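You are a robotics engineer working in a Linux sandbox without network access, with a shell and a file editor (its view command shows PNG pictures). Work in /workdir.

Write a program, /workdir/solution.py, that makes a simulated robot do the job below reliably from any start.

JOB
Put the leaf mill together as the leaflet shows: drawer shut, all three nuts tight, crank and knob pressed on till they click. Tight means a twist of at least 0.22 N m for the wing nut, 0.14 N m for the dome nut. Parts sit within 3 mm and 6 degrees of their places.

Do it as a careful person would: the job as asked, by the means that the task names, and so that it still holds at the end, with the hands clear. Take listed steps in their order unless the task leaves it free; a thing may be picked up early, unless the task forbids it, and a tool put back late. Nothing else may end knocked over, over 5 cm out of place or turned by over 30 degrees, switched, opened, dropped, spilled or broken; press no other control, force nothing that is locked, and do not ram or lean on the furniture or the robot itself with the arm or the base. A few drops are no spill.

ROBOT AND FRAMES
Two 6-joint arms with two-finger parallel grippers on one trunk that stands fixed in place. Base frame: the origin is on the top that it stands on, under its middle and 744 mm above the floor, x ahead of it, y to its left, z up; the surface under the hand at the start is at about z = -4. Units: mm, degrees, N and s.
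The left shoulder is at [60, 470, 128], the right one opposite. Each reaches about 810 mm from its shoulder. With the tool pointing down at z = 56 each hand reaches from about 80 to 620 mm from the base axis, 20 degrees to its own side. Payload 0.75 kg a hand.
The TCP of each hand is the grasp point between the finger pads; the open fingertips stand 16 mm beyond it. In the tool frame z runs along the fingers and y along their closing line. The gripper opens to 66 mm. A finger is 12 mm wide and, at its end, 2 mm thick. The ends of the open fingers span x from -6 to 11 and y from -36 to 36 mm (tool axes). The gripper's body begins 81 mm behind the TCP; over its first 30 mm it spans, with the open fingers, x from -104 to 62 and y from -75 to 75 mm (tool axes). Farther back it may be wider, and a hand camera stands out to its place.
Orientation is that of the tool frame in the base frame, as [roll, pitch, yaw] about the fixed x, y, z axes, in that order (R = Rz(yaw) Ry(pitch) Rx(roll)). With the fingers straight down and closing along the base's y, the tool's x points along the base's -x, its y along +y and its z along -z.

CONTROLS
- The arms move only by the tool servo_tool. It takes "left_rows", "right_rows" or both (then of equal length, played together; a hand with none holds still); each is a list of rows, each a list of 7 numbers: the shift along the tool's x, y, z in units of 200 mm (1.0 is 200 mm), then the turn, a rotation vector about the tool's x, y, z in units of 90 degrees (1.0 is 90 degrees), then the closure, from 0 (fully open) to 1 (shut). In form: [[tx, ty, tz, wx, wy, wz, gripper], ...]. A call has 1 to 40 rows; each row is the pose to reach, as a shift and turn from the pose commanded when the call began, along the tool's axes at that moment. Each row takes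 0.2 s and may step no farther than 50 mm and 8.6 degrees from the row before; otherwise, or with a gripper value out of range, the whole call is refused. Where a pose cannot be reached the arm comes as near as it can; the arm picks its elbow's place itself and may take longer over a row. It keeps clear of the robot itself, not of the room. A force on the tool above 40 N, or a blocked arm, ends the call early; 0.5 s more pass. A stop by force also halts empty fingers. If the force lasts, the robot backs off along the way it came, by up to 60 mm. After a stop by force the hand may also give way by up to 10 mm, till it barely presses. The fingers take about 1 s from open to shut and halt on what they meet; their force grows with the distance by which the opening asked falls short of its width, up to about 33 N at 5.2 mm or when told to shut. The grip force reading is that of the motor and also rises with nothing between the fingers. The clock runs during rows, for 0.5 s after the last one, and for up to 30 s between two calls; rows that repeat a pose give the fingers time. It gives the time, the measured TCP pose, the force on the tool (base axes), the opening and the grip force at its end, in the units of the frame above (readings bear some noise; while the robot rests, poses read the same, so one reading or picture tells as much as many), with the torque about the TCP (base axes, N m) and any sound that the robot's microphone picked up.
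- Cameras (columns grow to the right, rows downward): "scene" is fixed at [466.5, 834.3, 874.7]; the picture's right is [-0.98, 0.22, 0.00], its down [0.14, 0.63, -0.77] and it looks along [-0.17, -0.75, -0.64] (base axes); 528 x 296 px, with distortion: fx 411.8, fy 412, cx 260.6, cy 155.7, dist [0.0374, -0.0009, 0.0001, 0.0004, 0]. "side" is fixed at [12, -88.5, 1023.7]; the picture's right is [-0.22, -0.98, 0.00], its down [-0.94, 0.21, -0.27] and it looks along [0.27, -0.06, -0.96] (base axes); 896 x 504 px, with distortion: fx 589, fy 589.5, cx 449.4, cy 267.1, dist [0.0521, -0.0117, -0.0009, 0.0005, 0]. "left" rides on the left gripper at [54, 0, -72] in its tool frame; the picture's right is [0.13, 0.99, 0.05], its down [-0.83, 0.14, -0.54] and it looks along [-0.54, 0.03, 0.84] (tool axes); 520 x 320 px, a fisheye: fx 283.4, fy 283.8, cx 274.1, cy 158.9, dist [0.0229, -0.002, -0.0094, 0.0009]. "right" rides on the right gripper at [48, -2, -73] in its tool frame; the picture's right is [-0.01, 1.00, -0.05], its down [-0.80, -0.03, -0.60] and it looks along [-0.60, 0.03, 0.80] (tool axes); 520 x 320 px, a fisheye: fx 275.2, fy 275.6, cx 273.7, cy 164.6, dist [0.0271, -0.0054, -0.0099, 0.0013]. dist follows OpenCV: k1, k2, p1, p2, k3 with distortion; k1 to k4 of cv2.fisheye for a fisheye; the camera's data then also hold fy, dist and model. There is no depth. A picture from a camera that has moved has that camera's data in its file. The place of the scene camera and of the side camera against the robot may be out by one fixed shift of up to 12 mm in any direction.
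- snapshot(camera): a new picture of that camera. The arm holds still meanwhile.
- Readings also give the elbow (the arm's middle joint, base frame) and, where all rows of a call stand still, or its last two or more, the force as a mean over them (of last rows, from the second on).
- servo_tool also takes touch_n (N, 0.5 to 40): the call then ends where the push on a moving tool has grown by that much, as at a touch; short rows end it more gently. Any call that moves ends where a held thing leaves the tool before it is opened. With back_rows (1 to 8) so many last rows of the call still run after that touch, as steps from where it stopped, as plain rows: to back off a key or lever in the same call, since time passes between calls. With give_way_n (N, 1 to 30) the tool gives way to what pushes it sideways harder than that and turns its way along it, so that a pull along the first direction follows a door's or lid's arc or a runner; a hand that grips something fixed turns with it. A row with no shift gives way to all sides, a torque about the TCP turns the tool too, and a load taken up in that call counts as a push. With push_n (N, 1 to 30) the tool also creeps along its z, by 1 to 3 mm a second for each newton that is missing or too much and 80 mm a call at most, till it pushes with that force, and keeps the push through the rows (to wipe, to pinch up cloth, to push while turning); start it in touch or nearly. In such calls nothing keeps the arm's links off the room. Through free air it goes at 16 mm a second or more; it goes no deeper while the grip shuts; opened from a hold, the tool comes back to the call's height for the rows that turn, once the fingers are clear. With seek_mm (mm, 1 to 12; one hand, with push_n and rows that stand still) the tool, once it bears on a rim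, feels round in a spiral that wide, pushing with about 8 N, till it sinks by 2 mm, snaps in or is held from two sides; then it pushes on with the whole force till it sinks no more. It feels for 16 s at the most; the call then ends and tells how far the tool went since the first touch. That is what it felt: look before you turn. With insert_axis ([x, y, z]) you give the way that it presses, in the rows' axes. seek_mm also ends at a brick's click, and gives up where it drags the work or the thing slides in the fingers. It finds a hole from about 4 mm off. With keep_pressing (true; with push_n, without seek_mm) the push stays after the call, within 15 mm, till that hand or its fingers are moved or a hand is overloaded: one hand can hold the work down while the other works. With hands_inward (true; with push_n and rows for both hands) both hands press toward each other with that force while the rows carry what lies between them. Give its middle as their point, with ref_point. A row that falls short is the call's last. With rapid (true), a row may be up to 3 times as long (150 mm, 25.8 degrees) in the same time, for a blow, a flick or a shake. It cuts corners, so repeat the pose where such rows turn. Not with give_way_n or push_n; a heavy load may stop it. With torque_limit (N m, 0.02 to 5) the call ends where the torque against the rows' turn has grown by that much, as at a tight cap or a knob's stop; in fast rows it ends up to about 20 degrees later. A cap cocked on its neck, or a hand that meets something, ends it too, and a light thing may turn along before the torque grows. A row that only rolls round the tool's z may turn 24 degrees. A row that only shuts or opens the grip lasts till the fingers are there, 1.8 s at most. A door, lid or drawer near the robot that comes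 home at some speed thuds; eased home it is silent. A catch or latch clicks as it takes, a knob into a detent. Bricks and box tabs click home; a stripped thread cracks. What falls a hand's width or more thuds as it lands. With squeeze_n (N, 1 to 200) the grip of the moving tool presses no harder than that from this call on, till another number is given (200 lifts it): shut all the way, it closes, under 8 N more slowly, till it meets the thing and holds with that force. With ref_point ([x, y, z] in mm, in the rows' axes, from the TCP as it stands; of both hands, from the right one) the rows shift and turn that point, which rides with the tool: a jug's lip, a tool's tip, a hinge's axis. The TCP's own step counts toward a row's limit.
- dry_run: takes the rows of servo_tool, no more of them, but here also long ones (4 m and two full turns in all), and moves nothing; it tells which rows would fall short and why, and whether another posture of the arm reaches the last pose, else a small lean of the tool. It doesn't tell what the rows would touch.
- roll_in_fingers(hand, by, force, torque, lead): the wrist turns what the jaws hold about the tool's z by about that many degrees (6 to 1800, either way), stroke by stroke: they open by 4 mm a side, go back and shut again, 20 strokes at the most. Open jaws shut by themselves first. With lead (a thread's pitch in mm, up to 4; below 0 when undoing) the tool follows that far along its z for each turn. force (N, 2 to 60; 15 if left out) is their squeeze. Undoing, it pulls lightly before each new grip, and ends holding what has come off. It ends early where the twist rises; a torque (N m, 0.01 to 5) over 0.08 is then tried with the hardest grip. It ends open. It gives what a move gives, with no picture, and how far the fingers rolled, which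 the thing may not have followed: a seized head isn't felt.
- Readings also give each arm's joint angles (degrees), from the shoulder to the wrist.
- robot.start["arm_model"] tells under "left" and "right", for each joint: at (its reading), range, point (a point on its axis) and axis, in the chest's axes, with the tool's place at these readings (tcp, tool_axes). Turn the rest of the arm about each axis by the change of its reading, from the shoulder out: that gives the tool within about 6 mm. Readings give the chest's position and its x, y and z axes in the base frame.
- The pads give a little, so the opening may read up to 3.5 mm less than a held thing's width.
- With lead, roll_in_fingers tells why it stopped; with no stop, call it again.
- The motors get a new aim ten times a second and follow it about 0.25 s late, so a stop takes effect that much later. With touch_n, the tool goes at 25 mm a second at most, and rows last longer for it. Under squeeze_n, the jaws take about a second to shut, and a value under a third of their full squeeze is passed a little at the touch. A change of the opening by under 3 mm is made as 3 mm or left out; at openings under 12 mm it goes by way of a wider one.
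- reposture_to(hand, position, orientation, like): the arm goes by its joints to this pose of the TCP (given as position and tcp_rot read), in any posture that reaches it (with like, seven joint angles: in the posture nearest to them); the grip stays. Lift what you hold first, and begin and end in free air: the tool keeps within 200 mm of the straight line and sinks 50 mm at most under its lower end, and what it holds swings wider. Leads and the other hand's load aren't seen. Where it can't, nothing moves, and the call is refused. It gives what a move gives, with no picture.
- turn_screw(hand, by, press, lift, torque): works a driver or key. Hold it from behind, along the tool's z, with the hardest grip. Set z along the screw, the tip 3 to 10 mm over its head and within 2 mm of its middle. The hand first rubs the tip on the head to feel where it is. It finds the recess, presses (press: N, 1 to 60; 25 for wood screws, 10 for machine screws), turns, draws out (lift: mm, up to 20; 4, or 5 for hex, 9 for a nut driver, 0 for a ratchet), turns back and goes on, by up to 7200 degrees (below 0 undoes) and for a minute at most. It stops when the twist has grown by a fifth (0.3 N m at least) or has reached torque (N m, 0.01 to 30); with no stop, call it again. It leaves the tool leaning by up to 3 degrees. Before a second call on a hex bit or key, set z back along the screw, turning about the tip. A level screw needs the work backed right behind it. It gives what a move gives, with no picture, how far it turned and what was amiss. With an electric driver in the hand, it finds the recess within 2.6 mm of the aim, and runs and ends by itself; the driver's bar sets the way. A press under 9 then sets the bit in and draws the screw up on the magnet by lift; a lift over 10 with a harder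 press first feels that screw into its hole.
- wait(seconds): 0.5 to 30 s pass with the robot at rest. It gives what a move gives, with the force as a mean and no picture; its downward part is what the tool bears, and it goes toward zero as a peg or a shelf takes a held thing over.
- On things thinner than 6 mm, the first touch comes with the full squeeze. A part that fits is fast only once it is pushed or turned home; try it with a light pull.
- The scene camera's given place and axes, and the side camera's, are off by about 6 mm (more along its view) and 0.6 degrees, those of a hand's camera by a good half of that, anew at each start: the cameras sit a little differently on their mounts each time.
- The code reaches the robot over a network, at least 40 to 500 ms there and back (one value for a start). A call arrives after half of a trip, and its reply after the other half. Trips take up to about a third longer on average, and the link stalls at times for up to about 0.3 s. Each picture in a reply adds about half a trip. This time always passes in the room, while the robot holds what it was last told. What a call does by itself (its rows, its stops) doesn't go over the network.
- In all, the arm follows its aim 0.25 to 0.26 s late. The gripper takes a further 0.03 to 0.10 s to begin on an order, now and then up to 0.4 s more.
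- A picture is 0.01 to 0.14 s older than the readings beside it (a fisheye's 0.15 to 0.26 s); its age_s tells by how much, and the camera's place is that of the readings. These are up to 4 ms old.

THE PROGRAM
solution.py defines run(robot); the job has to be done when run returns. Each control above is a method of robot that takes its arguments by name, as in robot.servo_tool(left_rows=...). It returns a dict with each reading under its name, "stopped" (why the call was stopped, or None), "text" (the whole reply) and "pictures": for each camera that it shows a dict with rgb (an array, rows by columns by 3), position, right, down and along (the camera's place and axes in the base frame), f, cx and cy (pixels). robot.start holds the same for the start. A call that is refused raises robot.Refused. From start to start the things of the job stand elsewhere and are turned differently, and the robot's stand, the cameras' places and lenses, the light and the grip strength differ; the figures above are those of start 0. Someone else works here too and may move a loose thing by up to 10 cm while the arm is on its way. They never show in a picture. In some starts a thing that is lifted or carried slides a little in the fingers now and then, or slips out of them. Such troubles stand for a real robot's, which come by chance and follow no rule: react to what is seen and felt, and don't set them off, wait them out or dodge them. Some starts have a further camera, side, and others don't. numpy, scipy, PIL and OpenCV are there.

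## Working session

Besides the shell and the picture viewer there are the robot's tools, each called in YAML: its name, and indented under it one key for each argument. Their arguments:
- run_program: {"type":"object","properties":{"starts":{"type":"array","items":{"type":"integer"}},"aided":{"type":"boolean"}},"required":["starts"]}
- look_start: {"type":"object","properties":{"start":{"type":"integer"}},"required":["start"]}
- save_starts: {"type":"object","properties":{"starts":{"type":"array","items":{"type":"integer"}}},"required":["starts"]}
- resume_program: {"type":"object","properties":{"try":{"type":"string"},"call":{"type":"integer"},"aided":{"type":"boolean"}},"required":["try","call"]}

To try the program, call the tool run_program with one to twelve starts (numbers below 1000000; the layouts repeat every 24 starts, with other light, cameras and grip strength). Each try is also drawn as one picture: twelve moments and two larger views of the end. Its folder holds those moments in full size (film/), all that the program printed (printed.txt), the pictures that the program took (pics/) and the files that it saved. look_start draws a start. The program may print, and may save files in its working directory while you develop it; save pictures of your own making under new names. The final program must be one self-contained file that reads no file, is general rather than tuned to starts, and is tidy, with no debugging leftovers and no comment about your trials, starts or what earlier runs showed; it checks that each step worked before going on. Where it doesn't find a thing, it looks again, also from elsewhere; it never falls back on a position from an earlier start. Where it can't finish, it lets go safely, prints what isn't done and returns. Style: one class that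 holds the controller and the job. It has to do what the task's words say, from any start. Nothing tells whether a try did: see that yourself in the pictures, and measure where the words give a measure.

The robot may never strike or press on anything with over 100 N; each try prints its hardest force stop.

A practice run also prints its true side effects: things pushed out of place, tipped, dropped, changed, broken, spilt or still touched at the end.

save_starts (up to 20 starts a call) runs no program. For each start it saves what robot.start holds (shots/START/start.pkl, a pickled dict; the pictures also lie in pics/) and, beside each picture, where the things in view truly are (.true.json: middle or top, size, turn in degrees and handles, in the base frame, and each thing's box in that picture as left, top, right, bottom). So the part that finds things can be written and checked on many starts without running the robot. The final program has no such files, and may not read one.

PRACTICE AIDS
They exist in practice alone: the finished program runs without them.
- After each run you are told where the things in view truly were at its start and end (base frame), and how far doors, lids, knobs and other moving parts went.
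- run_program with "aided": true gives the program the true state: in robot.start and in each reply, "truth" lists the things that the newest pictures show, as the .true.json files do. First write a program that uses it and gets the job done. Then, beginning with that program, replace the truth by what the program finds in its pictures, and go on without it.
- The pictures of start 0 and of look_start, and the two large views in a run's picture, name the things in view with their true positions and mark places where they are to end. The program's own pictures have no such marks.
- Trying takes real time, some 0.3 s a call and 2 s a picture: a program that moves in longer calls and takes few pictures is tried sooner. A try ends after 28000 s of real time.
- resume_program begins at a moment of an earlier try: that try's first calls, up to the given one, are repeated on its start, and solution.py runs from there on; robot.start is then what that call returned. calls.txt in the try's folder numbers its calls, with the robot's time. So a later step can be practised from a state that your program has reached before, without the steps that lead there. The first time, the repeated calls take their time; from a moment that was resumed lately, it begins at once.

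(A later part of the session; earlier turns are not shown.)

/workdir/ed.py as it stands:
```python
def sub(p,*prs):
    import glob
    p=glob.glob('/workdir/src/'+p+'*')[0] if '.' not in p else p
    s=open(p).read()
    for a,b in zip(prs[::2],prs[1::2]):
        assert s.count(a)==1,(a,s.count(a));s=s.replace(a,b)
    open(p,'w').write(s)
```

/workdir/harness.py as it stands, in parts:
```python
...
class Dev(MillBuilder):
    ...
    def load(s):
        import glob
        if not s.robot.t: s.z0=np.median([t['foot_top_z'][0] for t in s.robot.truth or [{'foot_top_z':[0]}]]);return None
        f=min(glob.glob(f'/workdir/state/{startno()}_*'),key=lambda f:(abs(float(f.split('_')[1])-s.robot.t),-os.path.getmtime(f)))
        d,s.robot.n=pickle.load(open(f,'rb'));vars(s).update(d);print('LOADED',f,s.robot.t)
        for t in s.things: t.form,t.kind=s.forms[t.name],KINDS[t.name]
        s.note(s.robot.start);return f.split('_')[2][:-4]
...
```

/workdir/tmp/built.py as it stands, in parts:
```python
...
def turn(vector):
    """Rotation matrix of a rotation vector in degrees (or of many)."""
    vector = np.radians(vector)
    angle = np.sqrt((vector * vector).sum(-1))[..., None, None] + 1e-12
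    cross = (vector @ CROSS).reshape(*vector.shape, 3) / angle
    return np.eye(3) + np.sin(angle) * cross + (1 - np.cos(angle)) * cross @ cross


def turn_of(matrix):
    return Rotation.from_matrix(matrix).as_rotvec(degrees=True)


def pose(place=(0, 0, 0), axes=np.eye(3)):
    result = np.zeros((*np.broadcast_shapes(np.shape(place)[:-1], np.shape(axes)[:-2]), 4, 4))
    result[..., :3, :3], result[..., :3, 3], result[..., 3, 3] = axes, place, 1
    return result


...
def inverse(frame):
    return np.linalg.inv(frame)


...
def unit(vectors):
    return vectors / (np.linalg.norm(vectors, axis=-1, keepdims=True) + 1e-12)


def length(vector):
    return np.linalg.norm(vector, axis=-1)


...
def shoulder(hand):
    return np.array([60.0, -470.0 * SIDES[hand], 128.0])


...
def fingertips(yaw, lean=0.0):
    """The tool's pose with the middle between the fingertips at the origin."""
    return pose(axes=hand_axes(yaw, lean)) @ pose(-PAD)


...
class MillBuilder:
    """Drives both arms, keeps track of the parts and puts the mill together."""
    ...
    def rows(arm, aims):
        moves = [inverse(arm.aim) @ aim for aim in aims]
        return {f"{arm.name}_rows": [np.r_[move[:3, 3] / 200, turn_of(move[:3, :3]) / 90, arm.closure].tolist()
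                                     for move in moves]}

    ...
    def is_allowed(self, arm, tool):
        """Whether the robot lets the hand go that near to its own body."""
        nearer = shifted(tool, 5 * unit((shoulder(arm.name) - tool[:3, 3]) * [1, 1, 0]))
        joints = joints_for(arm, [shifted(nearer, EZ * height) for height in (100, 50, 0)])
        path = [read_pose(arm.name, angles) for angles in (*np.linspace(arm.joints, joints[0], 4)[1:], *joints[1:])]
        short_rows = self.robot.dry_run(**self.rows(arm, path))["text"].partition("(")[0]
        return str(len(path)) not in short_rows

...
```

```bash
cd /workdir && cat src/b_calib.py src/c_shape.py src/d_fit.py
```

```text
# ---------------------------------------------------------------- calibration on the table's grain

# Where the hands look from: x, y, z, the camera's heading, the lean and the sideways roll.
LOOKOUTS = {
    "left": [(405, 100, 220, -50, 0, 8), (330, 20, 215, -110, -5, -8), (200, -10, 210, -10, -12, 6),
             (150, 70, 260, -75, -14, -8), (210, 170, 200, -160, -15, 10), (300, 160, 265, -40, -13, -5),
             (400, 160, 200, 45, -20, -10), (440, 240, 230, -105, -17, 8), (290, 210, 200, 30, -10, 12),
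             (130, 190, 215, -10, -10, -8), (220, 290, 230, -130, -16, -6), (340, 300, 250, -45, -10, 10),
             (300, 400, 280, -20, 0, 0)],
    "right": [(480, -480, 230, -20, -18, 5), (480, -360, 260, -85, -10, -8), (360, -500, 215, 80, -20, -6),
              (300, -470, 235, -80, -12, 8), (260, -400, 200, 140, -8, -6), (230, -330, 215, -100, -10, 10),
              (340, -370, 270, 10, -15, 0), (440, -290, 210, 110, -15, 8), (450, -190, 225, 25, -12, -8),
              (310, -250, 200, -40, -16, 10), (170, -270, 230, 140, -12, -10), (150, -180, 200, 40, -14, 8),
              (170, -70, 215, 0, -6, -8), (270, -140, 265, 65, -12, 0), (390, -70, 220, 130, -10, 6),
              (300, -20, 205, -45, -14, -10), (290, -190, 205, 160, -18, 10)]}
PARKED = {"left": pose((300, 400, 280), hand_axes(-20)), "right": pose((300, -470, 270), hand_axes(10))}
CALIBRATION_ROUNDS = ((22, (10, 6, 4, 2, 2, 1)), (6, (2, 1, 0.5)), (3, (0.5, 0.4, 0.3)))


def grain_map(view, grid):
    """The wood grain of the bare table as seen from above, and where it is seen."""
    pixels = project(view, grid)
    colour = sample(cv2.GaussianBlur(np.log(view.rgb.astype(np.float32) + 10), (0, 0), 0.6), pixels)
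    offset = grid - view.pose[:3, 3]
    seen = (sample(view.clear, pixels, cv2.INTER_NEAREST) > 0) & (
        np.hypot(offset[..., 0], offset[..., 1]) < -1.3 * offset[..., 2])
    if seen.any():
        odd = cv2.medianBlur(colour, 5) - np.median(colour[seen][::7], axis=0)
        seen &= (np.abs(odd[..., 1]) < 0.4) & (np.abs(odd[..., 0] - odd[..., 2]) < 0.25) & (
            np.abs(odd[..., 0] - odd[..., 1]) < 0.15)
    mask = cv2.erode(seen.astype(np.float32), disc(2))
    grey = colour @ np.float32([0.3, 0.5, 0.2])
    grain = masked_blur(grey, mask, 1) - masked_blur(grey, mask, 4)
    return mask * grain / np.sqrt(masked_blur(grain * grain, mask, 4) + 1e-5), mask


def grain_matches(views, height, reach):
    """Spots of the table seen in two views: the views' numbers and the rays in each camera."""
    step, half, gap = 1.25, 14, 16
    grid = table_grid((-40, -640), (580, 480), step, height)
    maps = [grain_map(view, grid) for view in views]
    edge = half + reach
    inner = np.pad(np.ones(np.subtract(grid.shape[:2], 2 * edge), bool), edge)
    usable = [((cv2.blur(mask, (2 * half + 1,) * 2) > 0.97) & inner)[::gap, ::gap] for _, mask in maps]
    pairs, rays, random = [], [], np.random.default_rng(0)
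    for i, j in zip(*np.triu_indices(len(views), 1)):
        for y, x in random.permutation(np.argwhere(usable[i] & usable[j]) * gap)[:20 if reach > 10 else 50]:
            fit = cv2.matchTemplate(maps[j][0][y - edge:y + edge + 1, x - edge:x + edge + 1],
                                    maps[i][0][y - half:y + half + 1, x - half:x + half + 1], cv2.TM_CCOEFF_NORMED)
            _, best, _, (u, v) = cv2.minMaxLoc(fit)
            if best < 0.55 or min(u, v) == 0 or max(u, v) == 2 * reach:
                continue
            near = fit[v - 1:v + 2, u - 1:u + 2]
            skew = (near[0, 2] + near[2, 0] - near[0, 0] - near[2, 2]) / 4
            bend = np.array([[2 * best - near[1, 0] - near[1, 2], skew], [skew, 2 * best - near[0, 1] - near[2, 1]]])
            if np.linalg.eigvalsh(bend)[0] < 0.03:
                continue
            slip = np.linalg.solve(bend, [near[1, 2] - near[1, 0], near[2, 1] - near[0, 1]]) / 2 + [u - reach, v - reach]
            spots = grid[y, x], grid[y, x] + [*slip * step, 0]
            pairs.append((i, j))
            rays.append([(spot - views[k].pose[:3, 3]) @ views[k].pose[:3, :3] for k, spot in zip((i, j), spots)])
    return np.array(pairs), unit(np.array(rays))


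def camera_poses(arm, joints, errors):
    return tool_poses(arm.name, joints, errors) @ arm.mount @ pose(errors[39:42], turn(errors[36:39]))


def place_view(view):
    """Sets a view's pose and lens from its arm's calibration."""
    view.pose = camera_poses(view.arm, view.joints[None], view.arm.errors)[0]
    view.focal = view.arm.focal * (1 + view.arm.errors[48] / 100)


def calibrate(arms, views, height, rounds):
    """Fits the arms' errors and the table's height so that all views agree on the grain.

    Returns the height and the median disagreement in mm.
    """
    size = len(ERROR_SPREAD)
    stiffness = np.append(np.tile(ERROR_SPREAD, len(arms)), 1e3) ** -2
    own = [[i for i, view in enumerate(views) if view.arm is arm] for arm in arms]
    joints = np.array([view.joints for view in views])
    for reach, tolerances in rounds:
        pairs, rays = grain_matches(views, height, reach)
        first = np.concatenate([arm.errors for arm in arms] + [[height]])
        values = first.copy()
        outward = np.cross(np.cross(EZ, rays), rays)
        outward = unit(outward) * np.arccos(rays[..., 2:]) / 100

        def gaps(values):
            frames, zoom = np.empty((len(views), 4, 4)), np.empty(len(views))
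            for k, arm in enumerate(arms):
                frames[own[k]] = camera_poses(arm, joints[own[k]], values[k * size:(k + 1) * size])
                zoom[own[k]] = (values - first)[k * size + 48]
            along = np.einsum("mkij,mkj->mki", frames[pairs, :3, :3], rays - outward * zoom[pairs, None])
            origin = frames[pairs, :3, 3]
            depth = (values[-1] - origin[..., 2:]) / along[..., 2:]
            spots = origin + along * depth
            return (spots[:, 0, :2] - spots[:, 1, :2]) * 600 / depth.sum(1)

        for count, tolerance in enumerate(np.repeat(tolerances, 4)):
            gap = gaps(values)
            if count % 12 == 0:
                slope = np.transpose([(gaps(values + d) - gap).ravel() / 1e-3 for d in np.eye(len(values)) * 1e-3])
            weight = np.repeat((1 + (gap ** 2).sum(1) / (2 * tolerance) ** 2) ** -2, 2) / max(1, tolerance) ** 2
            values = values - np.linalg.solve(slope.T * weight @ slope + np.diag(stiffness),
                                              slope.T @ (weight * gap.ravel()) + stiffness * values)
        height = values[-1]
        for k, arm in enumerate(arms):
            arm.errors = values[k * size:(k + 1) * size]
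        for view in views:
            place_view(view)
    return height, float(np.median(np.linalg.norm(gaps(values), axis=1)))


# ---------------------------------------------------------------- shapes

def lathe(*profile, at=np.eye(4)):
    """A body of revolution. Its profile lists (radius, height) from the bottom to the top;
    a third entry marks a rounded corner, which shows only as an outline."""
    corners = np.array([corner[:2] for corner in profile], float)
    along = np.roll(corners, -1, 0) - corners
    normals = unit(along[:, ::-1] * [1, -1])
    rows = []

    def swept(flat, angles):
        return np.c_[flat[0] * np.cos(angles), flat[0] * np.sin(angles), np.full(len(angles), flat[1])]

    for i, corner in enumerate(corners):
        angles = np.linspace(0, 2 * np.pi, round(corner[0] * 4.1), endpoint=False)
        rows.append(np.c_[swept(corner, angles), swept((1, 0), angles + np.pi / 2), swept(normals[i - 1], angles),
                          swept(normals[i], angles), np.full(len(angles), len(profile[i]) == 2)])
        angles, count = np.arange(40) * np.pi / 20, round(length(along[i]) / 1.53)
        for share in (np.arange(count) + 0.5) / max(count, 1):
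            rows.append(np.c_[swept(corner + along[i] * share, angles), swept(unit(along[i]), angles),
                              swept(normals[i], angles - np.pi / 40), swept(normals[i], angles + np.pi / 40), 0 * angles])
    rows = np.vstack(rows)
    rows[:, :12] = np.c_[apply(at, rows[:, :3]), (rows[:, 3:12].reshape(-1, 3) @ at[:3, :3].T).reshape(-1, 9)]

    def inside(points):
        local = apply(inverse(at), points)
        radius, height = np.hypot(local[..., 0], local[..., 1]), local[..., 2]
        result = np.zeros(radius.shape, bool)
        for (r, z), (dr, dz) in zip(corners, along):
            if dz:
                result ^= ((height > z) != (height > z + dz)) & (radius < r + dr * (height - z) / dz)
        return result

    return rows, inside


def block(xs, ys, zs, at=np.eye(4)):
    """A box; a single number stands for a span to both sides."""
    spans = np.array([span if np.ndim(span) else (-span, span) for span in (xs, ys, zs)], float)
    spans.sort()
    rows, axes = [], np.eye(3)
    for a, b, c in ((0, 1, 2), (1, 2, 0), (2, 0, 1)):
        count = max(1, round(np.ptp(spans[a]) / 1.53))
        for i, j in ((0, 0), (0, 1), (1, 0), (1, 1)):
            line = np.outer(spans[a, 0] + np.ptp(spans[a]) * (np.arange(count) + 0.5) / count, axes[a])
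            ways = np.array([axes[a], axes[b] * (2 * i - 1), axes[c] * (2 * j - 1)]) @ at[:3, :3].T
            rows.append(np.c_[apply(at, line + axes[b] * spans[b, i] + axes[c] * spans[c, j]),
                              np.tile([*ways.ravel(), 1], (count, 1))])

    def inside(points):
        local = apply(inverse(at), points)
        return ((local > spans[:, 0]) & (local <= spans[:, 1])).all(-1)

    return np.vstack(rows), inside


def rod(radius, low, high, x=0.0, y=0.0):
    return lathe((0, low), (radius, low), (radius, high), (0, high), at=pose((x, y, 0)))


def shape(*bodies, holes=()):
    """Joins bodies and cuts holes. The result holds points on all edges and outlines, each
    with its direction and its two faces' normals, and a 1 mm grid of what is solid."""

    def inside(points):
        solid = np.any([test(points) for _, test in bodies], axis=0)
        for _, test in holes:
            solid &= ~test(points)
        return solid

    rows = [body[0] for body in bodies]
    for cut, _ in holes:
        rows.append(cut * [1, 1, 1, 1, 1, 1, -1, -1, 1, -1, -1, 1, 1])
    rows = np.vstack(rows)
    points, first, second, sharp = rows[:, :3], rows[:, 6:9], rows[:, 9:12], rows[:, 12] > 0
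    buried = inside(points + 0.3 * unit(first + second))
    flush = inside(points + 0.3 * (first - second)) != inside(points + 0.3 * (second - first))
    rows = rows[~buried & ~(flush & sharp) & inside(points - 0.3 * unit(first + second))]
    low, high = np.floor(points.min(0)) - 1, np.ceil(points.max(0)) + 2
    across = np.stack(np.meshgrid(0, *map(np.arange, low[1:], high[1:]), indexing="ij"), -1)[0]
    solid = np.array([inside(across + EX * x) for x in np.arange(low[0], high[0])])
    cells, skin = np.argwhere(solid) + low, np.argwhere(solid & ~binary_erosion(solid)) + low
    skin = skin[np.unique(skin // 2.5, axis=0, return_index=True)[1]]
    return SimpleNamespace(points=rows[:, :3], along=rows[:, 3:6], first=rows[:, 6:9], second=rows[:, 9:12],
                           sharp=rows[:, 12] > 0, low=low, solid=solid, top=points[:, 2].max(),
                           middle=cells.mean(0), core=np.random.default_rng(0).choice(cells, 150), skin=skin,
                           radius=np.linalg.norm(points[:, :2], axis=1).max())


def is_solid(form, points):
    cells = np.clip(np.rint(points - form.low).astype(int), 0, np.array(form.solid.shape) - 1)
    return form.solid[cells[..., 0], cells[..., 1], cells[..., 2]]


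# A finger's sections along the tool's z: z, where its inner and its outer face begin in x,
# where both end, and its thickness.
FINGER = np.array([[-85, -23, -23, 35, 30], [-55, -17, -23, 33, 29], [-42, -14, -26, 26, 27], [16, -1.5, -1.5, 9.5, 2]])
PAD = np.array([3.5, 0.7, 15.5])  # the middle between the fingertips, in the tool frame


def finger_points(opening):
    """Corners of the two fingers' sections (finger, section, corner, xyz) in the tool frame."""
    heights = np.array([-75, -65, -55, -42, -34, -26, -18, -10, -3, 3, 8, 12, 16.0])
    inner, outer, front, thick = (np.interp(heights, FINGER[:, 0], column) for column in FINGER.T[1:])
    corners = (inner, 0 * thick), (outer, thick), (front, 0 * thick), (front, thick)
    return np.array([[[x, PAD[1] + side * (opening / 2 + y), heights] for x, y in corners]
                     for side in (-1, 1)]).transpose(0, 3, 1, 2)


def hand_points(opening):
    """Points on the fingers, their rail, the camera, the bracket and the wrist, in the tool frame."""
    corners = finger_points(opening)
    points = list(np.linspace(corners[:, :, :2], corners[:, :, 2:], 5).reshape(-1, 3))
    for xs, y, z in (((-24, 24), 75, -77), ((-24, 24), 75, -100), ((34, 66), 10, -71), ((-104, -34), 24, -104)):
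        points += [(x, across, z) for x in np.linspace(*xs, 6 if z > -90 else 4)
                   for across in np.linspace(-y, y, 1 + y // (5 if z > -90 else 12))]
    return np.array(points + [(x, y, z) for x in (-35, 35) for y in (-35, 35) for z in (-150, -200)])


def clear_of_fingers(view, opening):
    """The part of a hand camera's picture that shows the room."""
    tool = tool_poses(view.arm.name, view.joints[None], view.arm.errors)[0]
    mask = np.ones(view.rgb.shape[:2], np.uint8)
    for finger in project(view, apply(tool, finger_points(opening))):
        for lower, upper in zip(finger, finger[1:]):
            cv2.fillConvexPoly(mask, cv2.convexHull(np.vstack([lower, upper]).round().astype(np.int32)), 0)
    rows, columns = np.indices(mask.shape)
    mask[np.hypot(columns - view.middle[0], rows - view.middle[1]) > view.focal[0] * 1.02] = 0
    return cv2.erode(mask, disc(4), borderValue=0)


# ---------------------------------------------------------------- fitting shapes to pictures

def edge_field(rgb, sigma=0.8):
    """Per pixel: edge strength squared, split by the doubled angle of its normal, and its total."""
    image = cv2.GaussianBlur(rgb.astype(np.float32), (0, 0), sigma)
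    level = cv2.blur(image, (9, 9)) + 25
    dx, dy = (cv2.Sobel(image, cv2.CV_32F, *order, scale=1 / 8) / level for order in ((1, 0), (0, 1)))
    mean = np.full((1, 3), 1 / 3, np.float32)
    xx, yy, xy = cv2.transform(dx * dx, mean), cv2.transform(dy * dy, mean), cv2.transform(dx * dy, mean)
    return cv2.merge([xx - yy, 2 * xy, xx + yy])


def edge_response(view, pixels, normals):
    """At pixels (points, places, 2): the strength of edges across the normals, and the same as -1 to 1."""
    field = sample(view.edges, pixels)
    across = field[..., 0] * (normals[:, :1] ** 2 - normals[:, 1:] ** 2) + field[..., 1] * 2 * normals[:, :1] * normals[:, 1:]
    return across, across / (field[..., 2] + FAINT_EDGE ** 2)


FAINT_EDGE = 0.025
RAY_STEPS = np.r_[2.5:20:1.25, 20:120:3]


def hidden_by(thing, frame, points, eye):
    local, eye = apply(inverse(frame), points) / thing.scale, apply(inverse(frame), eye) / thing.scale
    return is_solid(thing.form, local[:, None] + unit(eye - local)[:, None] * RAY_STEPS[:, None]).any(1)


def seen_edges(thing, frame, view, others=()):
    """Numbers of the shape's points that show as an edge in this view."""
    form = thing.form
    to_eye = apply(inverse(frame), view.pose[:3, 3]) / thing.scale - form.points
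    first, second = (np.einsum("ij,ij->i", normal, to_eye) > 0 for normal in (form.first, form.second))
    chosen = np.flatnonzero((first != second) | (first & form.sharp))
    for blocker, where in [(None, None), (thing, frame)] + [(other, other.pose) for other in others]:
        if not len(chosen):
            break
        outward = unit(form.first[chosen] + form.second[chosen])
        points = apply(frame, (form.points[chosen] + 0.8 * outward) * thing.scale)
        if blocker is None:
            chosen = chosen[sample(view.clear, project(view, points)[:, None], cv2.INTER_NEAREST)[:, 0] > 0]
        else:
            chosen = chosen[~hidden_by(blocker, where, points, view.pose[:3, 3])]
    return chosen


def drawn_edges(thing, frame, view, chosen):
    """Edge points in the room, their pixels, their normals, and the pixels' change per mm."""
    points = apply(frame, thing.form.points[chosen] * thing.scale)
    pixels = project(view, points[:, None] + np.vstack([np.zeros(3), np.eye(3) * 0.1]))
    slope = (pixels[:, 1:] - pixels[:, :1]) * 10
    along = unit(np.einsum("ni,nij->nj", thing.form.along[chosen] @ frame[:3, :3].T, slope))
    return points, pixels[:, 0], along[:, ::-1] * [1, -1], slope


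def agreement(thing, frame, views, others=(), moves=np.eye(4)[None]):
    """For each small move of the frame: the share of the shape's edges that the pictures bear out."""
    total, count = np.zeros(len(moves)), 8
    for view in views:
        chosen = seen_edges(thing, frame, view, others)
        chosen = chosen[::1 + len(chosen) * len(moves) // 200000]
        if len(chosen):
            points, _, normals, _ = drawn_edges(thing, frame, view, chosen)
            moved = (points @ moves[:, :3, :3].reshape(-1, 3).T).reshape(len(points), -1, 3) + moves[:, :3, 3]
            total += edge_response(view, project(view, moved), normals)[1].sum(0)
            count += len(chosen)
    return total / count


def flat_grid(reach, step):
    """Level vectors on a grid, none longer than reach."""
    marks = np.arange(-(reach // step), reach // step + 1) * step
    return np.array([(x, y, 0) for x in marks for y in marks if np.hypot(x, y) <= reach])


def edge_offsets(view, pixels, normals, reach):
    """How far along each normal the nearest clear edge lies, and how clear it is."""
    steps = np.arange(-np.ceil(reach) - 1, np.ceil(reach) + 1.5)
    across, clarity = edge_response(view, pixels[:, None] + normals[:, None] * steps[:, None], normals)
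    strength = np.sqrt(np.maximum(across, 0))
    before, here, after = strength[:, :-2], strength[:, 1:-1], strength[:, 2:]
    merit = (here >= before) * (here > after) * clarity[:, 1:-1] * np.sqrt(here) * np.exp(-0.5 * (steps[1:-1] / reach) ** 2)
    at = np.arange(len(pixels)), merit.argmax(1)
    offset = steps[1:-1][at[1]] + 0.5 * (after - before)[at] / np.maximum((2 * here - before - after)[at], 1e-6)
    return np.where(merit[at] > 0, offset, 0), np.where(merit[at] > 0, clarity[:, 1:-1][at], 0)


def fit(thing, frame, views, spread, others=(), reaches=(3, 2, 1.2), about=None, grow=0.0, guess=(0,) * 6):
    """Refines a thing's pose. spread: how far it may shift along and turn about the axes of
    the frame about (its own by default); grow: by how many percent its size may be changed.
    guess: the shift and turn to begin with. Returns the pose and the share of edges matched."""
    about = frame if about is None else about
    stiffness, change, quality = np.maximum([*spread, grow], 1e-4) ** -2.0, np.append(guess, 0.0), 0.0
    local, scale = inverse(about) @ frame, thing.scale
    frame = about @ pose(change[:3], turn(change[3:6])) @ local
    for reach in reaches:
        seen = [(view, chosen) for view in views if len(chosen := seen_edges(thing, frame, view, others))]
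        for _ in range(3 if seen else 0):
            rows = []
            for view, chosen in seen:
                points, pixels, normals, slope = drawn_edges(thing, frame, view, chosen)
                pull = np.einsum("nij,nj->ni", slope, normals)
                swell = np.einsum("ni,ni->n", pull, points - frame[:3, 3]) / 100
                pull, lever = pull @ about[:3, :3], apply(inverse(about), points) - change[:3]
                rows.append(np.c_[pull, np.radians(np.cross(lever, pull)), swell, *edge_offsets(view, pixels, normals, reach)])
            rows = np.vstack(rows)
            slope, offset = rows[:, :7], rows[:, 7]
            weight = rows[:, 8] / (1 + (offset / reach) ** 2) ** 2
            quality = weight.sum() / (len(weight) + 8)
            change += np.linalg.solve(slope.T * weight @ slope + np.diag(stiffness),
                                      slope.T @ (weight * offset) - stiffness * change)
            frame = about @ pose(change[:3], turn(change[3:6])) @ local
            if grow:
                thing.scale = scale * (1 + change[6] / 100)
    return pose(frame[:3, 3], turn(turn_of(frame[:3, :3]))), quality


def locate(thing, frame, views, spread, others=(), about=None):
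    """As fit, but it first searches round the pose, so the thing may be well off it."""
    about = frame if about is None else about
    draws = np.random.default_rng(0).normal(size=(1500, 6)) * np.sign(spread)
    draws[0] = 0
    guesses = draws * spread
    scores = agreement(thing, frame, views, others, about @ pose(guesses[:, :3], turn(guesses[:, 3:])) @ inverse(about))
    best = np.argsort(0.003 * length(draws) ** 2 - scores)[:3]
    fits = [fit(thing, frame, views, spread, others, about=about, guess=guesses[i]) for i in (0, *best)]
    return fits[np.argmax([quality for _, quality in fits] + np.array([0.02, 0, 0, 0]))]
```

```bash
cd /workdir && cat src/f_find.py harness.py dev_steps.py lib.py ed.py lg.sh sheet.py t_plan.py
```

```text
# ---------------------------------------------------------------- searching the table

TABLE = (20, -610), (620, 350)  # the corners of the part that is searched


class Chart:
    """The edges that many views agree on, as seen from above on level planes."""

    STEP = 1.4

    def __init__(self, views, height, low, high):
        self.low, self.height, self.fields, self.layers = np.array(low[:2], float), height, [], {}
        self.size = tuple(cv2.getOptimalDFTSize(int(side / self.STEP)) for side in np.subtract(high[:2], low[:2]))
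        for view in views:
            eye = view.pose[:3, 3]
            coarse = table_grid(eye - 480, eye + 480, 16, height)
            seen = coarse[self.weight(view, coarse, project(view, coarse)) > 0]
            if len(seen):
                grid = table_grid(seen.min(0) - 16, seen.max(0) + 16, self.STEP, height)
                pixels = project(view, grid)
                rgb, weight = sample(view.rgb, pixels), 3000 * self.weight(view, grid, pixels)[..., None]
                edges = edge_field(rgb)
                self.fields.append((eye, grid[0, 0, :2], [np.dstack([values * weight, weight]).astype(np.int16) for values in (
                    edges[..., :2] / (edges[..., 2:] + FAINT_EDGE ** 2), tints(rgb, view))]))

    @staticmethod
    def weight(view, grid, pixels):
        offset = grid - view.pose[:3, 3]
        distance = np.linalg.norm(offset, axis=-1)
        return sample(view.clear, pixels, cv2.INTER_NEAREST) * np.clip(-offset[..., 2] / distance - 0.5, 0, 0.3) * (
            1000 / np.maximum(distance, 150))

    def mean(self, which, height):
        """The views' mean of the edges (0) or the tints (1) at that height."""
        total = np.zeros((*self.size[::-1], 3 + which), np.float32)
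        for eye, corner, fields in self.fields:
            zoom = (eye[2] - height) / (eye[2] - self.height)
            shift = (eye[:2] + (corner - eye[:2]) * zoom - self.low) / self.STEP
            total += cv2.warpAffine(fields[which], np.c_[np.eye(2) * zoom, shift], self.size)
        return total[..., :-1] / (total[..., -1:] + 200)

    def layer(self, height):
        """The spectrum of the edges at that height."""
        if height not in self.layers:
            self.layers = dict(list(self.layers.items())[-5:])
            self.layers[height] = fft2(self.mean(0, height) @ np.complex64([1, 1j]))
        return self.layers[height]

    def stencil(self, places, values):
        """The spectrum that gathers a layer's values from these places (x + iy) around each spot."""
        kernel, at = np.zeros(self.size[::-1], np.complex64), np.round(-places / self.STEP)
        np.add.at(kernel, (at.imag.astype(int) % self.size[1], at.real.astype(int) % self.size[0]), values)
        return fft2(kernel)

    def spots(self, thing, rest, yaws, count):
        """The likeliest poses of a thing that rests like this, turned by one of the yaws."""
        form, up = thing.form, rest[2, :3]
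        first, second = form.first @ up > 0.01, form.second @ up > 0.01
        chosen = np.flatnonzero(((first != second) | (first & form.sharp)) & (np.abs(form.along @ up) < 0.8))
        lifted = form.points[chosen] + 0.8 * unit(form.first[chosen] + form.second[chosen])
        chosen = chosen[~is_solid(form, lifted[:, None] + up * RAY_STEPS[:, None]).any(1)]
        points, core = apply(rest, form.points[chosen] * thing.scale), apply(rest, form.core * thing.scale)
        along = form.along[chosen] @ rest[:3, :3].T
        bands = np.round((points[:, 2].max() - points[:, 2]) / 5).astype(int)
        weights = 1 / (np.abs(unit(along[:, :2]) @ unit(along[:, :2]).T) > 0.94).sum(1)  # all directions count alike
        sizes = np.bincount(bands, weights)
        groups = [bands == band for band in np.argsort(-sizes)[:3] if sizes[band] > 0.2 * sizes.max()]
        weights /= weights @ np.sum(groups, axis=0)
        wrong = fft2(np.minimum(colour_penalty(thing, self.mean(1, np.percentile(core[:, 2], 75))), 0.5).astype(np.float32))
        best, best_yaw = np.full(self.size[::-1], -1.0), np.zeros(self.size[::-1])
        for yaw in yaws:
            flat = np.array([1, 1j, 0]) * np.exp(1j * np.radians(yaw))
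            total = wrong * self.stencil(core @ flat, -1 / len(core))
            for group in groups:
                total += self.layer(round(points[group, 2].mean())) * self.stencil(
                    points[group] @ flat, -np.exp(-2j * np.angle(along[group] @ flat)) * weights[group])
            score = ifft2(total).real
            best_yaw[score > best] = yaw
            best = np.maximum(best, score)
        found = []
        for _ in range(count):
            _, score, _, at = cv2.minMaxLoc(best)
            found.append((score, upright((*(self.low + np.multiply(at, self.STEP)), 0), best_yaw[at[::-1]]) @ rest))
            cv2.circle(best, at, 9, -1, -1)
        return found


def middle_of(thing):
    return apply(thing.pose, thing.form.middle * thing.scale)


def resting_poses(thing):
    """The unlike ways in which a thing can lie on a level face at height 0."""
    hull = ConvexHull(thing.form.points)
    downs, corners = hull.equations[:, :3], hull.points[hull.vertices]
    if not thing.kind.period:
        downs = np.c_[length(downs[:, :2]), 0 * downs[:, 1], downs[:, 2]]
    downs = unit(np.unique(np.vstack([-EZ, downs]).round(3), axis=0))
    depths = (corners @ downs.T).max(0)
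    heights, kept = depths - downs @ thing.form.middle, []
    for i in np.argsort(heights):
        twins = downs[i] * [[1, 1, 1], [-1, -1, 1]][:1 + (thing.kind.period == 180)]
        tipped = turn(8 * unit(np.cross(downs[i], thing.form.core - thing.form.middle))) @ downs[i]
        steady = heights[i] < min(45, ((corners - thing.form.middle) @ tipped.T).max(0).min())
        if steady and all((twins @ downs[k]).max() < 0.96 for k in kept):
            kept.append(i)
    return [pose(EZ * depths[i] * thing.scale, Rotation.align_vectors([-EZ], [downs[i]])[0].as_matrix()) for i in kept]


def nearest_views(thing, frame, views, count):
    """The views that show a thing best."""
    middle = apply(frame, thing.form.middle * thing.scale)
    showing = [view for view in views if sample(view.clear, project(view, middle[None, None]), cv2.INTER_NEAREST)[0, 0]]
    return sorted(showing, key=lambda view: length(view.pose[:3, 3] - middle))[:count]


def tints(rgb, view):
    """Colours against the table's in that view: brightness, redness and yellowness, as logarithms."""
    table = np.percentile(view.rgb[::6, ::6][view.clear[::6, ::6] > 0], 65, axis=0)
    return np.log((rgb + 10.0) / (table + 10)) @ [[0.33, 1, 0], [0.34, -1, 1], [0.33, 0, -1]]


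def colour_penalty(thing, tint):
    own = thing.kind.tint
    spread = [0.17, 0.06 + 0.15 * abs(own[1]), 0.09 + 0.25 * max(own[2], 0)]
    odd, to_glare = (tint - own) / spread, (GLARE - own) / spread
    glare = np.clip(odd @ to_glare / (to_glare @ to_glare), 0, float(thing.kind.shiny))
    return 0.15 * np.maximum(0.0, length(odd - np.multiply.outer(glare, to_glare)) - 2) + 0.12 * glare


def tint_of(thing, frame, views):
    points, seen = apply(frame, thing.form.core * thing.scale), [np.zeros(3)]
    for view in views:
        pixels = project(view, points)[:, None]
        seen.append(tints(sample(view.rgb, pixels)[sample(view.clear, pixels, cv2.INTER_NEAREST) > 0], view))
    return np.median(np.vstack(seen), axis=0)
import os; os.environ['OPENBLAS_NUM_THREADS']='1'
from lib import *
import traceback
class Rob:
    def __init__(s,r): s.r=r;s.start=r.start;s.Refused=r.Refused;s.n=0;s.truth=r.start.get('truth');s.t=r.start.get('time_s',0);s.last=r.start
    def __getattr__(s,k):
        f=getattr(s.r,k)
        def g(**a):
            r=f(**a);s.n+=1
            if r.get('truth'): s.truth=r['truth']
            if 'time_s' in r and k!='snapshot':
                s.t=r['time_s'];s.last=r;h='left' if 'left_rows' in a or a.get('hand')=='left' else 'right'
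                ex=[l for l in r['text'].split('\n') if not l.startswith(('left','right','chest','time_s','stops so far'))]
                op={x:y for x,y in a.items() if 'rows' not in x}
                print(f"  #{s.n} {s.t:.0f}s {h[0]}",k if k!='servo_tool' else len(a[h+'_rows']),op or '',r[h+'_position'],r[h+'_tcp_rot'],'F',r[h+'_ft_force'],'Tz',r[h+'_wrist_torque'][2],'o',r[h+'_opening'],r[h+'_gripper_force'],ex or r['stopped'] or '')
            return r
        return g
def slim(v): return SimpleNamespace(**{k:x for k,x in vars(v).items() if k not in('edges','clear')})
def fat(v): v.edges=edge_field(v.rgb);v.clear=clear_of_fingers(v,v.opening);return v
def startno(): return int(os.getcwd().split('start')[-1].split('_')[0].split('/')[0])
NM={'crank knob':'knob','powder drawer':'drawer','copper hopper':'hopper'}
class Dev(MillBuilder):
    k=0
    def show(s,view,things,tag,crop=True):
        things=things if isinstance(things,list) else [things];s.k+=1
        im=overlay(view,[(t,t.pose) for t in things],k=3,pad=30,crop=crop)
        im=fitsize(im,400,300);cv2.putText(im,f'{s.k} {tag}',(3,14),0,.5,(255,255,0));cv2.imwrite(f'v{s.k:03d}_{tag}.png',im[...,::-1])
        pickle.dump((slim2(view),[(t.name,t.pose,t.scale) for t in things+s.things],s.robot.truth),open(f'v{s.k:03d}_{tag}.pkl','wb'))
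    def check_grip(s,arm,*a,**k):
        r=super().check_grip(arm,*a,**k);t=arm.load
        for x in s.robot.truth or []:
            if t and NM.get(x['name'],x['name'])==t.name and length(x['centre']-t.pose[:3,3])<60: print('   tip true tilt',x['tilt'],'est',round(float(arccos(t.pose[2,2])),1),'dz',round(x['foot_top_z'][0]-s.z0-(apply(t.pose,t.form.points*t.scale)[:,2].min()-s.table),1))
        return r
    def tell(s,*names):
        for t in s.robot.truth or []:
            if NM.get(t['name'],t['name']) in names: print('TRUE',t['name'],t['centre'],t['yaw'],t['tilt'],t['foot_top_z'],'mill z',(np.array(t['foot_top_z'])-s.z0)/s.scale)
    def save(s,tag):
        s.robot.wait(seconds=.5)
        d={k:v for k,v in vars(s).items() if k not in('robot','views','forms')}
        for t in s.things: t.form=t.kind=None
        os.makedirs('/workdir/state',exist_ok=True)
        pickle.dump((d,s.robot.n),open(f'/workdir/state/{startno()}_{s.robot.t:.1f}_{tag}.pkl','wb'))
        for t in s.things: t.form,t.kind=s.forms[t.name],KINDS[t.name]
        print('SAVED',tag,'call',s.robot.n,s.robot.t)
    def load(s):
        import glob
        if not s.robot.t: s.z0=np.median([t['foot_top_z'][0] for t in s.robot.truth or [{'foot_top_z':[0]}]]);return None
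        f=min(glob.glob(f'/workdir/state/{startno()}_*'),key=lambda f:(abs(float(f.split('_')[1])-s.robot.t),-os.path.getmtime(f)))
        d,s.robot.n=pickle.load(open(f,'rb'));vars(s).update(d);print('LOADED',f,s.robot.t)
        for t in s.things: t.form,t.kind=s.forms[t.name],KINDS[t.name]
        s.note(s.robot.start);return f.split('_')[2][:-4]
def slim2(v):
    v=slim(v);v.arm=SimpleNamespace(**{k:x for k,x in vars(v.arm).items() if k!='load'});return v
_F={}
def loadv(f):
    if not _F:_F.update(build_forms())
    v,T,tr=pickle.load(open(f,'rb'));v=fat(v);v.tool=tool_poses(v.arm.name,v.joints[None],v.arm.errors)[0]
    return v,[SimpleNamespace(name=n,pose=p,scale=s,form=_F[n],kind=KINDS[n]) for n,p,s in T],tr
import sys; sys.path.insert(0,'/workdir')
from harness import *
def run(robot):
    sys.stdout=open('log.txt','w',buffering=1)
    m=Dev(Rob(robot));tag=m.load();a=m.right;N=m.named
    S=lambda z,y=0:m.seat(0,y,z);P=lambda z,y=0:m.seat(0,y,z)[:3,3]
    steps=[('found',lambda:(print('cal',m.survey(),m.table),m.find_things(),m.measure_base())),
      ('drawer',m.fit_drawer),
      ('foot bearing',lambda:m.mount(N('foot bearing')[0],S(58.7),[(P(SOCKET_TOP),0)],24,4.2)),
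      ('spindle',lambda:m.mount(N('spindle')[0],S(62.4),[(P(82.1),20)],7)),
      ('cone burr',lambda:m.mount(N('cone burr')[0],S(82.1),[(m.tip(),30)])),
      ('ring burr',lambda:m.mount(N('ring burr')[0],S(DECK),[(P(207),0),(P(79),0)],15,3)),
      ('spacer',lambda:m.mount(N('spacer')[0],S(DECK,STUD_SPAN),[(P(STUD_TOP,STUD_SPAN),25)])),
      ('spacer2',lambda:m.mount(N('spacer')[1],S(DECK,-STUD_SPAN),[(P(STUD_TOP,-STUD_SPAN),25)])),
      ('clamp plate',lambda:m.mount(N('clamp plate')[0],S(99.5),[(P(207),0),(P(STUD_TOP),20)],swivel=.7)),
      ('wing nut',lambda:m.fit_wing_nut(N('wing nut')[0],STUD_SPAN)),
      ('wing nut2',lambda:m.fit_wing_nut(N('wing nut')[1],-STUD_SPAN)),
      ('hopper',lambda:m.mount(N('hopper')[0],S(100.6),[(P(207),0),(P(107.6),5)])),
      ('bearing bar',lambda:m.mount(N('bearing bar')[0],S(148.6),[(m.tip()-8*EZ,10),(P(156.6),5)])),
      ('flanged bush',lambda:m.mount(N('flanged bush')[0],S(157.4),[(m.tip(),15),(P(163.9),0)],15,3)),
      ('nylon collar',lambda:m.mount(N('nylon collar')[0],S(171.7),[(m.tip(),12)])),
      ('crank',lambda:m.mount(N('crank')[0],S(183.3),[(m.tip(),12)],24,5)),
      ]
    try:
        for n,f in steps[[s[0] for s in steps].index(tag)+1 if tag else 0:]:
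            print('STEP',n);f();m.tell(n.strip('2'),'spindle');m.save(n)
    except Exception: traceback.print_exc(file=sys.stdout)
import glob as _g, pickle, json, time, os, sys
_src=''.join(open(_f).read() for _f in sorted(_g.glob('/workdir/src/*.py')))
_fn='/workdir/tmp/built.py'
if not os.path.exists(_fn) or open(_fn).read()!=_src: open(_fn,'w').write(_src)
exec(compile(_src,_fn,'exec'));cv2.setNumThreads(1)
np.set_printoptions(precision=2,suppress=True,linewidth=220)
def rpose(r,h): return pose(r[h+'_position'],Rotation.from_euler('xyz',r[h+'_tcp_rot'],degrees=True).as_matrix())
def cpose(p): return pose(p['position'],Rotation.from_matrix(np.transpose([p['right'],p['down'],p['along']])).as_matrix())
def old_views(run,arms=None):
    L=[x for x in pickle.load(open(run+'/log.pkl','rb')) if x[0]=='snap']; V=[]; arms=arms or {}
    for h in SIDES:
        l=[x for x in L if x[1]==h]
        if not l: continue
        M=np.mean([inverse(rpose(x[4],h))@cpose(x[3]['pictures'][h]) for x in l],0);M[:3,:3]=Rotation.from_matrix(M[:3,:3]).as_matrix()
        p=l[0][3]['pictures'][h]
        arms.setdefault(h,SimpleNamespace(name=h,mount=M,errors=0*ERROR_SPREAD,focal=np.array([p['f'],p['fy']])))
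        g=np.array([x[3]['pictures'][h]['rgb'][...,1] for x in l]); m=cv2.erode((np.percentile(g,70,axis=0)>85).astype(np.uint8),disc(4))
        for x in l:
            p=x[3]['pictures'][h]
            v=SimpleNamespace(arm=arms[h],joints=joints_at(h,rpose(x[4],h)),rgb=p['rgb'],tone=np.log(p['rgb'].astype(np.float32)+10),clear=m,dist=p['dist'],middle=np.array([p['cx'],p['cy']]),opening=x[4][h+'_opening'],truth=x[3].get('truth'),tag=x[2])
            place_view(v);V.append(v)
    return arms,V
def ray(v,uv):
    n=cv2.fisheye.undistortPoints(np.asarray(uv,float).reshape(-1,1,2),np.array([[v.focal[0],0,v.middle[0]],[0,v.focal[1],v.middle[1]],[0,0,1]]),np.array(v.dist,float)).reshape(-1,2)
    return unit(np.c_[n,np.ones(len(n))]@v.pose[:3,:3].T)
def sheet(ims,n,path,scale=1):
    h=max(i.shape[0] for i in ims);w=max(i.shape[1] for i in ims)
    ims=[cv2.copyMakeBorder(np.ascontiguousarray(i),0,h-i.shape[0],0,w-i.shape[1],0) for i in ims]
    while len(ims)%n: ims.append(np.zeros_like(ims[0]))
    o=np.vstack([np.hstack(ims[i:i+n]) for i in range(0,len(ims),n)])
    if scale!=1:o=cv2.resize(o,None,fx=scale,fy=scale,interpolation=cv2.INTER_CUBIC if scale>1 else cv2.INTER_AREA)
    cv2.imwrite(path,o[...,::-1] if o.ndim==3 else o)
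def tri(obs):
    A=np.zeros((3,3));b=np.zeros(3)
    for v,uv in obs:
        d=ray(v,uv)[0];M=np.eye(3)-np.outer(d,d);A+=M;b+=M@v.pose[:3,3]
    return np.linalg.solve(A,b)
def rect(v,F,ax,ur,vr,w,k=4,gam=.7,g=10):
    """rectify on plane of frame F; ax=(u axis,v axis), w=third coordinate"""
    U,W=np.meshgrid(np.arange(ur[0],ur[1],1/k),np.arange(vr[1],vr[0],-1/k));P=np.full(U.shape+(3,),float(w));P[...,ax[0]]=U;P[...,ax[1]]=W
    o=(255*(sample(v.rgb,project(v,apply(F,P)),cv2.INTER_CUBIC)/255.)**gam).astype(np.uint8)
    for a in range(-300,300,g):
        for b in range(-300,300,g):
            x,y=int((a-ur[0])*k),int((vr[1]-b)*k)
            if 0<=x<o.shape[1] and 0<=y<o.shape[0]: cv2.circle(o,(x,y),2 if a%50==0 and b%50==0 else 1,(0,255,255) if a and b else (0,255,0),-1)
    return o
def cviews(s,runs=('007',)):
    arms,z=pickle.load(open(f'/workdir/tmp/cal{s}.pkl','rb'));V=[]
    for r in runs: V+=old_views(f'/workdir/runs/{r}_start{s}',arms)[1]
    return V,z
def overlay(v,items,k=4,pad=14,others=(),gam=.75,crop=True):
    im=cv2.resize((255*(v.rgb/255.)**gam).astype(np.uint8),None,fx=k,fy=k,interpolation=cv2.INTER_CUBIC);A=[]
    for t,F in items:
        c=seen_edges(t,F,v,others)
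        if not len(c): continue
        u=drawn_edges(t,F,v,c)[1];A.append(u)
        for x,y in (u+.5)*k-.5: cv2.circle(im,(int(round(x)),int(round(y))),1 if k>2 else 0,(0,255,255),-1)
    if not crop: return im
    if not A: return im[:20,:20]
    A=np.vstack(A);a=np.maximum(A.min(0)-pad,0).astype(int)*k;b=(A.max(0)+pad).astype(int)*k
    return im[a[1]:b[1],a[0]:b[0]]
def prep(V):
    for v in V: v.edges=edge_field(v.rgb);v.clear=clear_of_fingers(v,v.opening);v.tone=None
    return V
def fitsize(im,w,h):
    s=min(w/im.shape[1],h/im.shape[0]);return cv2.resize(im,None,fx=s,fy=s,interpolation=cv2.INTER_AREA)
def sub(p,*prs):
    import glob
    p=glob.glob('/workdir/src/'+p+'*')[0] if '.' not in p else p
    s=open(p).read()
    for a,b in zip(prs[::2],prs[1::2]):
        assert s.count(a)==1,(a,s.count(a));s=s.replace(a,b)
    open(p,'w').write(s)
#!/bin/bash
# lg.sh RUN from to [grep -v pattern]   compact log
sed -n "/STEP $2/,/STEP ${3:-ZZZ}/p" runs/$1/log.txt | grep -v "${4:-ZZZ}" | grep -v '^  File\|\^^\|^    [a-z].*(\| wait ' | sed -E 's/^  (#[0-9]+) [0-9]+s ([rl]) [0-9]+ +\[[^]]*\] \[[^]]*\] F/\1\2 F/; s/, /,/g; s/\[ +/[/g; s/  +/ /g; s/ Tz -?0.0[0-4]? / /' | sed -E "s/([0-9]\.[0-9][0-9])[0-9]+/\1/g" | cut -c1-${W:-170} | awk '{ if ($0 ~ /^ ?(miss|off|pressed|tip|wings|twist)/) printf " %s", $0; else printf "\n%s", $0 }'; echo
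import sys,glob,cv2,numpy as np
F=[f for a in sys.argv[2:] for f in sorted(glob.glob(a))];n=int(sys.argv[1]);ims=[cv2.imread(f) for f in F]
h=max(i.shape[0] for i in ims);w=max(i.shape[1] for i in ims)
ims=[cv2.copyMakeBorder(i,0,h-i.shape[0],0,w-i.shape[1],0) for i in ims]
while len(ims)%n: ims.append(0*ims[0])
o=np.vstack([np.hstack(ims[i:i+n]) for i in range(0,len(ims),n)]);s=min(1,1600/o.shape[1]);cv2.imwrite('/workdir/tmp/a.png',cv2.resize(o,None,fx=s,fy=s,interpolation=cv2.INTER_AREA))
from harness import *
import io,contextlib
F=build_forms()
import lib; lib.build_forms=lambda:F;lib.locate=lambda t,f,*a,**k:(f,1)
class Fake(MillBuilder):
    def __init__(s,n):
        st=pickle.load(open(f'shots/{n}/start.pkl','rb'));super().__init__(SimpleNamespace(start=st,Refused=ZeroDivisionError))
        A,s.table,_,_=pickle.load(open(f'data/survey{n}.pkl','rb'));s.notes=[];s.cur='';s.rowsn=0
        for a,b in zip(s.arms,A): a.errors=b.errors;s.set(a,joints_for(a,[PARKED[a.name]])[0])
        for nm,p,c in pickle.load(open(f'data/things{n}.pkl','rb')):
            s.scale=c;t=s.new_thing(nm);t.pose=p;s.things.append(t)
        s.mill=s.things[0];s.plate_rest=apply(s.named("clamp plate").pose, table_grid((-55, -80), (56, 81), 10, 0).reshape(-1, 3));s.assign_parts()
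    def set(s,a,j): a.joints=np.array(j);a.tool=tool_poses(a.name,a.joints[None],a.errors)[0]
    def follow(s,a,path,**k):
        path=np.array(path);l=leeway(path).min();s.rowsn+=len(path)
        if a.closure<1: a.opening=66-66*a.closure
        if l<0: s.notes.append(f'{s.cur}:lee{l:.0f}j{np.minimum(path-JOINT_RANGE[0],JOINT_RANGE[1]-path).min(0).argmin()+1}{a.name[0]}@{sys._getframe(2).f_code.co_name}')
        P=hand_points(a.opening);T=tool_poses(a.name,path[::2],a.errors);c=s.room(a.load)(T,P[P[:,2]<-30],6).min()
        if c<2.5: s.notes.append(f'{s.cur}:hit{c:.1f}@{sys._getframe(2).f_code.co_name}')
        if not all(s.is_allowed(a,t,103) for t in T[T[:,2,3]<90]): s.notes.append(f'{s.cur}:body@{sys._getframe(2).f_code.co_name}')
        s.set(a,path[-1]);s.clicked=True;return {'stopped':None}
    def open_to(s,a,o): a.closure=1-o/66;a.opening=min(66,o) or s.w
    def grip(s,a,t,g): s.w=g.width*t.scale;super().grip(a,t,g)
    def look(s,a): return None
    def show(s,*a):pass
    def tell(s,*a):pass
    def refit(s,*a): return True
    def check_grip(s,a): pass
    def stroke(s,st,p,t): s.sweep(p,-110);st.snug+=1;s.w=25.5*s.scale;return st.snug>2
    def is_allowed(s,a,t,r=110): return length(apply(t,hand_points(66))[:,:2]-shoulder(a.name)[:2]).min()>r
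    def look_at(s,a,p,c=2,*r,**k):
        v=super().look_at(a,p,c,*r,**k)
        if len(v)<c: s.notes.append(f'{s.cur}:views{len(v)}')
        return v
    def find_spindle(s):
        s.look_at(s.right,s.seat(0,195)[:3,3],2,135);s.named('spindle').pose=s.seat(0,SPINDLE_FOOT)@pose(axes=turn(turn(EZ*rng.uniform(0,360))@EX*(1 if s.named('flanged bush').on_mill else 3.8)));return 1
    def measure(s,t,sp,yaw=None):
        s.look_at(s.right,apply(t.pose,t.form.middle*[1,1,1.7]*t.scale),2,120+t.form.radius/2,yaw)
        if t.name in('foot bearing','ring burr','flanged bush','crank','knob'): t.pose[2,3]=s.goal_of(next(x for x in s.steps if x.thing is t))[2,3]
        if 'nut' in t.name: t.pose[2,3]=s.seat(0,107.7 if 'wing' in t.name else 195)[2,3]
        return 1
    def move_aside(s,st):
        p=st.thing.pose[:2,3].round();super().move_aside(st);s.notes.append(f'>{st.name.split()[-1][:4]}'+('' if p[1]>0 else 'R'))
if __name__=='__main__':
  for n in map(int,sys.argv[1:]):
    rng=np.random.default_rng(n);m=Fake(n);t0=time.process_time()
    with contextlib.redirect_stdout(open(f'tmp/plan{n}.txt','w')):
        for st in m.steps:
            m.cur=st.name.split()[-1]
            try: {"drawer": m.fit_drawer, "wing nut": m.fit_wing_nut, "dome nut": lambda st:(m.fit_dome_nut(st),m.straighten())}.get(st.name,m.mount)(st)
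            except Trouble as e:
                m.notes.append(f'!!{st.name}: {e} @{[f.name for f in traceback.extract_tb(e.__traceback__)][-3:]}');st.thing.pose=m.seat(st.y,st.z,FRONT*(st.name=='drawer'));st.thing.on_mill=True;m.right.load=m.left.load=None
    print(n,f'{time.process_time()-t0:.0f}s',*dict.fromkeys(m.notes),flush=True)
```

```bash
cd /workdir && cat solution.py; ls runs/036_start12; head -c 1500 runs/036_start12/printed.txt; python3 -c "
import pickle
d=pickle.load(open('runs/021_start6/dry.pkl','rb'));print(type(d),len(d));
import collections
for x in d[:2]: print(x)
"
```

```text
import sys; sys.path.insert(0,'/workdir')
from harness import *
def run(robot):
    sys.stdout=open('log.txt','w',buffering=1)
    m=MillBuilder(robot);a=m.right;a.closure=.4
    for az in (0,40,90):
      for lean in (0,20,35):
        o=[]
        for yaw in (0,45,90,120,145,165):
            lo,hi=90,200
            for _ in range(5):
                r=(lo+hi)/2;p=shoulder('right')*[1,1,0]+turn(EZ*az)@EX*(r+5)+EZ*2
                if m.is_allowed(a,pose(p)@fingertips(az+yaw,lean)): hi=r
                else: lo=r
            o.append(round(hi))
        print(az,lean,o)
calls.txt
film
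film.png
log.txt
pics
printed.txt
solution.py
<class 'list'> 150
(array([[-9.29866021e-01, -2.70684404e-01, -2.49156850e-01,
         1.93266885e+02],
       [-2.61461057e-01,  9.62668143e-01, -7.00582790e-02,
        -2.94450948e+02],
       [ 2.58819045e-01,  0.00000000e+00, -9.65925826e-01,
         3.32374140e+01],
       [ 0.00000000e+00,  0.00000000e+00,  0.00000000e+00,
         1.00000000e+00]]), 'every row is in reach')
(array([[ 5.87094723e-01, -7.80806317e-01, -2.13685004e-01,
         1.06705938e+02],
       [-7.33717934e-01, -6.24773155e-01,  2.67051488e-01,
        -2.52091238e+02],
       [-3.42020143e-01,  0.00000000e+00, -9.39692621e-01,
         1.50684625e+01],
       [ 0.00000000e+00,  0.00000000e+00,  0.00000000e+00,
         1.00000000e+00]]), 'every row is in reach')
```

```bash
cd /workdir && python3 - <<'E'
from ed import sub
sub('z1','''        moves = [inverse(arm.aim) @ aim for aim in aims]
        return {f"{arm.name}_rows": [np.r_[move[:3, 3] / 200, turn_of(move[:3, :3]) / 90, arm.closure].tolist()
                                     for move in moves]}
''','''        rows, twist = [], 0 * EZ
        for move in inverse(arm.aim) @ aims:
            short = turn_of(move[:3, :3])
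            twist = min(short, short - 360 * unit(short), key=lambda way: length(way - twist))
            rows.append(np.r_[move[:3, 3] / 200, twist / 90, arm.closure].tolist())
        return {f"{arm.name}_rows": rows}
''','''        short_rows = self.robot.dry_run(**self.rows(arm, path))["text"].partition("(")[0]
''','''        self.dry = self.robot.dry_run(**self.rows(arm, path))["text"] #D
        short_rows = self.robot.dry_run(**self.rows(arm, path))["text"].partition("(")[0]
''')
E
cat > solution.py <<'E'
import sys; sys.path.insert(0,'/workdir')
from harness import *
def run(robot):
    sys.stdout=open('log.txt','w',buffering=1)
    m=MillBuilder(robot);a=m.right;a.closure=.4;T=set()
    for az in (0,50,90):
      for lean in (-15,0,20,35):
        o=[]
        for yaw in (0,25,90,145,165,-145):
            lo,hi=90,200
            for _ in range(5):
                r=(lo+hi)/2;p=shoulder('right')*[1,1,0]+turn(EZ*az)@EX*(r+5)+EZ*2
                if m.is_allowed(a,pose(p)@fingertips(az+yaw,lean)): hi=r
                else: lo=r;t=m.dry
            o.append((round(hi),t.partition('(')[2][:22]));T.add(t)
        print(az,lean,o)
    print(list(T)[:4])
E
```

```text
(no output)
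```

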